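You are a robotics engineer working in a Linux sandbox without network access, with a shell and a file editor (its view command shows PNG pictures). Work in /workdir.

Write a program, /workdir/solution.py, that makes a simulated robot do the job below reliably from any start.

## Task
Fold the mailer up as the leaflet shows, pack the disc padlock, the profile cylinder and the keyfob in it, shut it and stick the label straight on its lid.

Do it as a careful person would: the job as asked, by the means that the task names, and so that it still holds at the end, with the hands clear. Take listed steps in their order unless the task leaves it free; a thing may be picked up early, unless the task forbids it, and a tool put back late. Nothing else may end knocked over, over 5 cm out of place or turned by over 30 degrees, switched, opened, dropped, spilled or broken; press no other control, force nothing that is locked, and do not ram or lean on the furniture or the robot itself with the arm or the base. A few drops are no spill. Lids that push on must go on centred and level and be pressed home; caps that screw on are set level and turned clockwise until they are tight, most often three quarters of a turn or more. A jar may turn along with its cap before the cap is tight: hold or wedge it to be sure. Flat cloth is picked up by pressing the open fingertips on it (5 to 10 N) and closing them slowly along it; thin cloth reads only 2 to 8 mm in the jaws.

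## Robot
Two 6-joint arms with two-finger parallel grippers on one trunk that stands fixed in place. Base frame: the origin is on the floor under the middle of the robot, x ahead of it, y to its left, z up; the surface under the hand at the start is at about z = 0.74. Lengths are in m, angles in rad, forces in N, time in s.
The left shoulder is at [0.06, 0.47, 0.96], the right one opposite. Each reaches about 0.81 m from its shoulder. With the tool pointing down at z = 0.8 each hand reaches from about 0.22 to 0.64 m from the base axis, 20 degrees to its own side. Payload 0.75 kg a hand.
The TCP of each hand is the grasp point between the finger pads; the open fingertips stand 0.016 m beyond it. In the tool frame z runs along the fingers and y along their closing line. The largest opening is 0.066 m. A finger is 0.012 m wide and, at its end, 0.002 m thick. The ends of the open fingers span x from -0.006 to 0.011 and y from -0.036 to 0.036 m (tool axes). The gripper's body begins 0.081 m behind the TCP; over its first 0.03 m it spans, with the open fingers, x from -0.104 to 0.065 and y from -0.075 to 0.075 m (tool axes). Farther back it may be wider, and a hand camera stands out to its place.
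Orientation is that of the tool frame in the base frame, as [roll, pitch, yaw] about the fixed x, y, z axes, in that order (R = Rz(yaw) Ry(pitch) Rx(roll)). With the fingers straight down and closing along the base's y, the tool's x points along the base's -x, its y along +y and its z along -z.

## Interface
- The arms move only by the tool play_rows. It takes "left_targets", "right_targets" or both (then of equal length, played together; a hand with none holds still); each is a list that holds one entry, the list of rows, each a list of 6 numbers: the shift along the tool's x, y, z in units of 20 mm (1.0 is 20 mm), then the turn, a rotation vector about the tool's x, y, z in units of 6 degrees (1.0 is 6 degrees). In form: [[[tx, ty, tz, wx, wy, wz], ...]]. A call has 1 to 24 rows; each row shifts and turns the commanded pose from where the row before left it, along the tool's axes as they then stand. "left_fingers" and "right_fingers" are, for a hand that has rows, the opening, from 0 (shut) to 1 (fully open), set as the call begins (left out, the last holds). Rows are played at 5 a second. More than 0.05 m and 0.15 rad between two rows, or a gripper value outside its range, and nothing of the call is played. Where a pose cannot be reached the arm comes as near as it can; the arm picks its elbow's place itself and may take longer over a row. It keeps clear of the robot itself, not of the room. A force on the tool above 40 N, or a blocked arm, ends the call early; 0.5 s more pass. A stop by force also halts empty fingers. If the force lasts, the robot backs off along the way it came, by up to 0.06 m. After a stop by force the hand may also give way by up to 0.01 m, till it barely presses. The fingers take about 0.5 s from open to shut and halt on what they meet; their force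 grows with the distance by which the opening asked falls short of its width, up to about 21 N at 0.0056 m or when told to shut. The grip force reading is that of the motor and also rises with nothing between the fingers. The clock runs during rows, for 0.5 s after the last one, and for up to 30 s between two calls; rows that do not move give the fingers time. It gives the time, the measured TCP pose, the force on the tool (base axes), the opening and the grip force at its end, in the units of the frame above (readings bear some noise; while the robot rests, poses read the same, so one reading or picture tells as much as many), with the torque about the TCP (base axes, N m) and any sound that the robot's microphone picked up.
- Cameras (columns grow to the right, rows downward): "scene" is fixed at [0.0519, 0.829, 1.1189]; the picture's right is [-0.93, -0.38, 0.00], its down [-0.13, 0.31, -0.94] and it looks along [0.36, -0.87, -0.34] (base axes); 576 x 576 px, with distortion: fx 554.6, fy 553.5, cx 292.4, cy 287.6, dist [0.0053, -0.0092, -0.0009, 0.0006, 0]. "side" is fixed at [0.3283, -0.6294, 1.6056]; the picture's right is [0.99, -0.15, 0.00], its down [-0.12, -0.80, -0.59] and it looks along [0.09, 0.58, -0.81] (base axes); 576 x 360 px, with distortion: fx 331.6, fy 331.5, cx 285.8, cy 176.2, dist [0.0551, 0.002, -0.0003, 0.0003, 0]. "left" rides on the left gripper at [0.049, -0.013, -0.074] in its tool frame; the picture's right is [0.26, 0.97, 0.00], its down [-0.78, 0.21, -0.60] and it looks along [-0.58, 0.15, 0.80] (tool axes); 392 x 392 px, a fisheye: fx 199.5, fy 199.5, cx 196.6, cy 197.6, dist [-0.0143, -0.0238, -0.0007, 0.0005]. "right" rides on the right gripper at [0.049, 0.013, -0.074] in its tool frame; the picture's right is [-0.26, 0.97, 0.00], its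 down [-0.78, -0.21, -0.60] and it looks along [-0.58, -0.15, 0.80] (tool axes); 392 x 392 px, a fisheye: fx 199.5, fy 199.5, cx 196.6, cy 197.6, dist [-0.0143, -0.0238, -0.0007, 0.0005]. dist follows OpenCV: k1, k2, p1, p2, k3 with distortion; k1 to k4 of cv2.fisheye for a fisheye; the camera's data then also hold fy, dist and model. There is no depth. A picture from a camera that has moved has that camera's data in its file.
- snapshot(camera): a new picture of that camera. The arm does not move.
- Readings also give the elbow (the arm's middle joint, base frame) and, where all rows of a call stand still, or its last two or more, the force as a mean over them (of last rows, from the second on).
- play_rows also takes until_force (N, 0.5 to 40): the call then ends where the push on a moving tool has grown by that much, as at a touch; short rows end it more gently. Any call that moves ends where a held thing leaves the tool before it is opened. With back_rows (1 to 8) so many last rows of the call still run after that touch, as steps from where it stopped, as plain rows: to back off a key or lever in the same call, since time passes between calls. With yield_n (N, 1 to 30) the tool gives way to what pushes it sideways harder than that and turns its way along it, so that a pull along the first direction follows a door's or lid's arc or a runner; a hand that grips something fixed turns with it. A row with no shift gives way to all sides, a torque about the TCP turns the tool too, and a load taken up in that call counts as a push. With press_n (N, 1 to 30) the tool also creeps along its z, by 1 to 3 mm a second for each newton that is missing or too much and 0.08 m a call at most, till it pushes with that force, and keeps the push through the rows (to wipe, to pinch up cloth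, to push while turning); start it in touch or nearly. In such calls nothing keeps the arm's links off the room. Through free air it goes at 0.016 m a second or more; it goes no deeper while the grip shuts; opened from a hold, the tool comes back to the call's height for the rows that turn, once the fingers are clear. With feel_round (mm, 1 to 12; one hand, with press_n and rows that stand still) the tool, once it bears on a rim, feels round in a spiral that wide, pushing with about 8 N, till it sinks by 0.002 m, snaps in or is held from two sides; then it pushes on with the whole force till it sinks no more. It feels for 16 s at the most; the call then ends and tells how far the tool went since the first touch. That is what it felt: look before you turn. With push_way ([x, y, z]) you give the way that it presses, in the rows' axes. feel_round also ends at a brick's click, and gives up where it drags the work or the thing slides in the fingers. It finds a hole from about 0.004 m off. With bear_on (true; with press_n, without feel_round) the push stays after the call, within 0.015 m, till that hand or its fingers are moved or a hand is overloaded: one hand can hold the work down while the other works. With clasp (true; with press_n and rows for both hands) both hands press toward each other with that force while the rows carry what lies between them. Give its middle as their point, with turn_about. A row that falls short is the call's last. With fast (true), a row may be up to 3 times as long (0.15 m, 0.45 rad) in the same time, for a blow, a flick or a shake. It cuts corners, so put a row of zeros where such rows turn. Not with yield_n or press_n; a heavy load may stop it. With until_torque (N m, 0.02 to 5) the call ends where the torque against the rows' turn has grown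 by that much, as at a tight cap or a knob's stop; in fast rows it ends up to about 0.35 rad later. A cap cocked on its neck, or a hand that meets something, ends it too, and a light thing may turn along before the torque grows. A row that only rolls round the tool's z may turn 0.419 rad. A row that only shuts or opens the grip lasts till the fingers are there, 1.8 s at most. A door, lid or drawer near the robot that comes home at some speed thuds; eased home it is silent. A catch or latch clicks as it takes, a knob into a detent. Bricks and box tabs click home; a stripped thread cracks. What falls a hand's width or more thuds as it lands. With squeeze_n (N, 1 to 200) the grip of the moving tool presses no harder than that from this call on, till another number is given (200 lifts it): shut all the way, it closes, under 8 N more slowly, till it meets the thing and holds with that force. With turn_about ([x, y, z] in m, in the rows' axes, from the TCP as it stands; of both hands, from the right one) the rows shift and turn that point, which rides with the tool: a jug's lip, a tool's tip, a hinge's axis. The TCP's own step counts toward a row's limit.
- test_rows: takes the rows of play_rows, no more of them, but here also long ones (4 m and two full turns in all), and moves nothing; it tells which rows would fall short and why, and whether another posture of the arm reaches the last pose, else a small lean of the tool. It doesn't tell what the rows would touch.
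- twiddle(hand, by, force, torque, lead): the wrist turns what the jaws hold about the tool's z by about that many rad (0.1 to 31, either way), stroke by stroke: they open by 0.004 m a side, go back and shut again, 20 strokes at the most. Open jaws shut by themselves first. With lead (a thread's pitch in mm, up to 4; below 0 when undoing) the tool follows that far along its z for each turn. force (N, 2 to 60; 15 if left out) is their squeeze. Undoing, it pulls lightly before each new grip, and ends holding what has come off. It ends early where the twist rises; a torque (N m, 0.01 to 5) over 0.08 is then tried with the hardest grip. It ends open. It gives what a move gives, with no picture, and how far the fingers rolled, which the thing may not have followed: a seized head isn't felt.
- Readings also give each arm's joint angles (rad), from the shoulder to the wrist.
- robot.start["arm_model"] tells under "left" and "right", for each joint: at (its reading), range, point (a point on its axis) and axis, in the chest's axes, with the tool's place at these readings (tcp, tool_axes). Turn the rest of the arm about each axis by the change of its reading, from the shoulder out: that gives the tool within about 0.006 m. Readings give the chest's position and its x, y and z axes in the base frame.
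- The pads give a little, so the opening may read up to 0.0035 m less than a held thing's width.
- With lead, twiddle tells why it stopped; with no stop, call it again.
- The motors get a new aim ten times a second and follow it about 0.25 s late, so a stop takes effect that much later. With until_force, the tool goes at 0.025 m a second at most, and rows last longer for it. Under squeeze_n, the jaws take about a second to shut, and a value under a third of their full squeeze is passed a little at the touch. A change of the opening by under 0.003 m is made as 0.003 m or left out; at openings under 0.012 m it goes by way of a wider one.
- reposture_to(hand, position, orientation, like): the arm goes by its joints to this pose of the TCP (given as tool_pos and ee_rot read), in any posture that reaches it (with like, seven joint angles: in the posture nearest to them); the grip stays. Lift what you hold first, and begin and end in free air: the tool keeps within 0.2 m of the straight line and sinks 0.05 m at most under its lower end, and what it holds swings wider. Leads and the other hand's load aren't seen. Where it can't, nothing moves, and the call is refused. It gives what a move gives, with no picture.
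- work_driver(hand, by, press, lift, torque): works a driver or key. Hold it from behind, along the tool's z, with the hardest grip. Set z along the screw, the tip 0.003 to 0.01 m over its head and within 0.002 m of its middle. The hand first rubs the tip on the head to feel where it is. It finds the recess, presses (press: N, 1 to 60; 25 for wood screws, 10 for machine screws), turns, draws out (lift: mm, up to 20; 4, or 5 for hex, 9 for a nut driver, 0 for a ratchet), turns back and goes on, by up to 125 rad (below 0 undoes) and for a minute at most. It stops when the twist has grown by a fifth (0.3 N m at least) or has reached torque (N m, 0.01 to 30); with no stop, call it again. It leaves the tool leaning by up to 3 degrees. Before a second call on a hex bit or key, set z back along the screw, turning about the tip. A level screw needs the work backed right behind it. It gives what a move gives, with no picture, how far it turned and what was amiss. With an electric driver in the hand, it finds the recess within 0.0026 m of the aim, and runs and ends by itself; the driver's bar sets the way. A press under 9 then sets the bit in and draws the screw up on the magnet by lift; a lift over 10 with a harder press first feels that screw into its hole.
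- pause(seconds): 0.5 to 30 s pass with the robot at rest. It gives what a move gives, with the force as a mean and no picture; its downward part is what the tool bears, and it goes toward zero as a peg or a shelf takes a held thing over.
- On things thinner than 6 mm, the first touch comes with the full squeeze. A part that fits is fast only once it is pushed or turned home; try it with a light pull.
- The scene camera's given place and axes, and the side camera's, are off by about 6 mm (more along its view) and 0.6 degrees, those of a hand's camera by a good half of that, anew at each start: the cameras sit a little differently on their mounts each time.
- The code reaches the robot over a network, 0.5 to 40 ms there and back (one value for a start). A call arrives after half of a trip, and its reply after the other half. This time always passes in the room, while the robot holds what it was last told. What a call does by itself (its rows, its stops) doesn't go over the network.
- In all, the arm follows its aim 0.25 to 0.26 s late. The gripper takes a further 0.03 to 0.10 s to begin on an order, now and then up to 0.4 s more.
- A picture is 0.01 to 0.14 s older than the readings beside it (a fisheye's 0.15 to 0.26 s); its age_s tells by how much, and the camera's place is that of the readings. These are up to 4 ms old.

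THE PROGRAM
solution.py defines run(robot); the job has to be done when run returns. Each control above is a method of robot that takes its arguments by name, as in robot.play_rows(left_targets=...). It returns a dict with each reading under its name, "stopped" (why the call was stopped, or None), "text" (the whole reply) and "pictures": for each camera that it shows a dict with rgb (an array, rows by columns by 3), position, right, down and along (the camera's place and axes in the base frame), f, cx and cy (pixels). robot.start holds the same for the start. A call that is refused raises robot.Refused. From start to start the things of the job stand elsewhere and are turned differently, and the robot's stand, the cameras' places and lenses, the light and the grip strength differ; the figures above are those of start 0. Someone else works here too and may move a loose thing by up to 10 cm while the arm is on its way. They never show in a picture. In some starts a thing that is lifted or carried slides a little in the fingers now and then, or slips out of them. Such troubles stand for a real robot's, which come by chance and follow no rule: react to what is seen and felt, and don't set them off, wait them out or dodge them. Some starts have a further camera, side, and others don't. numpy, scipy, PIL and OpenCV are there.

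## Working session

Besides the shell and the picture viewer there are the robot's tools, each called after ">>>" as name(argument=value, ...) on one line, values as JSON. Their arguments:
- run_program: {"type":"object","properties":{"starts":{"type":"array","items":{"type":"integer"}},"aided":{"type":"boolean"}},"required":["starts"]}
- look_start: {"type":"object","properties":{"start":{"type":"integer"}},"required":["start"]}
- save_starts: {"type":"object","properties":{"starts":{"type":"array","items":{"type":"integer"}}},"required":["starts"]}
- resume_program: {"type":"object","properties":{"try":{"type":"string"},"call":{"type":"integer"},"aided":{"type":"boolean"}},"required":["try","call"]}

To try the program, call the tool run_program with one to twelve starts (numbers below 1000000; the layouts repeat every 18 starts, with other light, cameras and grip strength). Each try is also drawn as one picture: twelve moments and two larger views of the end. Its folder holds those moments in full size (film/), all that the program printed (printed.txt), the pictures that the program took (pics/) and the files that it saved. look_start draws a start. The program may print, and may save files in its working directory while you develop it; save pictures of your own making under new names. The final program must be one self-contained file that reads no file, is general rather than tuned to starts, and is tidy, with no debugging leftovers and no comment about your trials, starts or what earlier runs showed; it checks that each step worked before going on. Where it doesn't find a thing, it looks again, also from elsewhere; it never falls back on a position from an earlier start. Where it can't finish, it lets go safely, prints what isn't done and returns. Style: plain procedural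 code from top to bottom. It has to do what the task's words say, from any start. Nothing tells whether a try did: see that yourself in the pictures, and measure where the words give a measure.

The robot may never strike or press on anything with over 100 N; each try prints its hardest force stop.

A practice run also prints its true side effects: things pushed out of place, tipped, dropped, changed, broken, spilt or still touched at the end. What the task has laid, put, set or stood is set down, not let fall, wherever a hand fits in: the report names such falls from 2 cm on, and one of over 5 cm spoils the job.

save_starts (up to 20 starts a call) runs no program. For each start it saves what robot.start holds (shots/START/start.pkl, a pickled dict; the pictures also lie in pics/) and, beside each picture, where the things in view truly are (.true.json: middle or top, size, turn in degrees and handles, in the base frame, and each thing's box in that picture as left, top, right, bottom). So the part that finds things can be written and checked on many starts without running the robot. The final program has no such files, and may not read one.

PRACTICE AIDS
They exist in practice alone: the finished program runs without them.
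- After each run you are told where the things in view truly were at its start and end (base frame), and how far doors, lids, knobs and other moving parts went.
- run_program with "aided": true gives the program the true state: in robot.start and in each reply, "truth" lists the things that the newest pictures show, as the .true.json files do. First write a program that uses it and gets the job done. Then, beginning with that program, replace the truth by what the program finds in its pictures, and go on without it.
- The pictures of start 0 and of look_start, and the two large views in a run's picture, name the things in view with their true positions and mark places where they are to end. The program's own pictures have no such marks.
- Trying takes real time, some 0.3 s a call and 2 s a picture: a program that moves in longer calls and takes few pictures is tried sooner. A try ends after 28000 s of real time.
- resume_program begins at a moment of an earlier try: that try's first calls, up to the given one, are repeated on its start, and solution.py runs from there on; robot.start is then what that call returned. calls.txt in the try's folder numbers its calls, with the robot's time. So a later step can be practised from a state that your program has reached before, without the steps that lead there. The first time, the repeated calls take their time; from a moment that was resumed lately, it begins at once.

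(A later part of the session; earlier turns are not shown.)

View /tmp/m98.png

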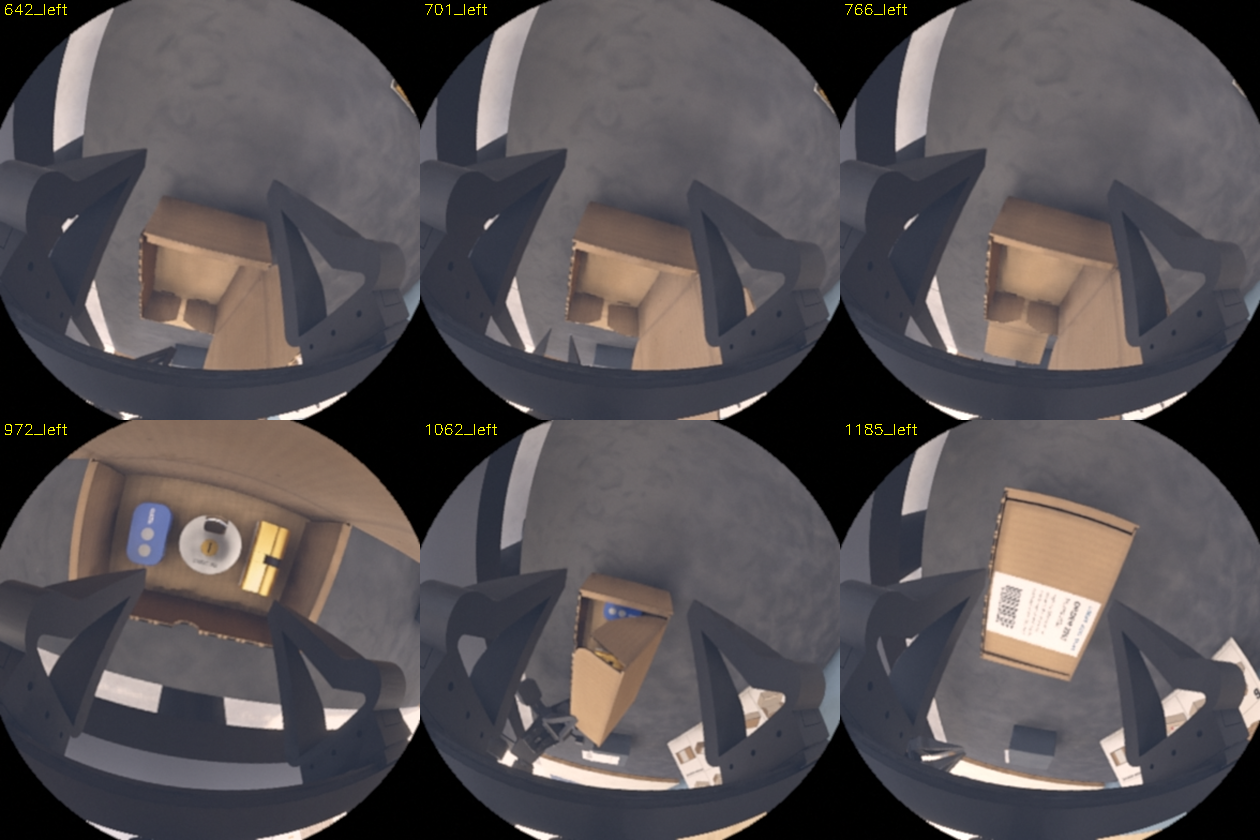

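```bash
cd /workdir; for s in 95 100 106; do cmp runs/103_start$s/solution.py solution.py && echo same; done; grep -n -i -E 'open\(|imread|imwrite|pickle|truth|dbg|debug|trial|np\.(load|save)|import ' solution.py; echo ---; grep -n 'print(' solution.py; echo ---; grep -n -i -E '(#|""").*\b(starts?|runs?|tried|earlier)\b' solution.py
```

```text
same
same
same
7:import itertools
9:import cv2
10:import numpy as np
11:from scipy.spatial.transform import Rotation
---
1752:            print('Stopped at %s: %s. Not done: %s.' % (what, trouble, ', '.join(later[0] for later in STEPS[number:])))
---
```

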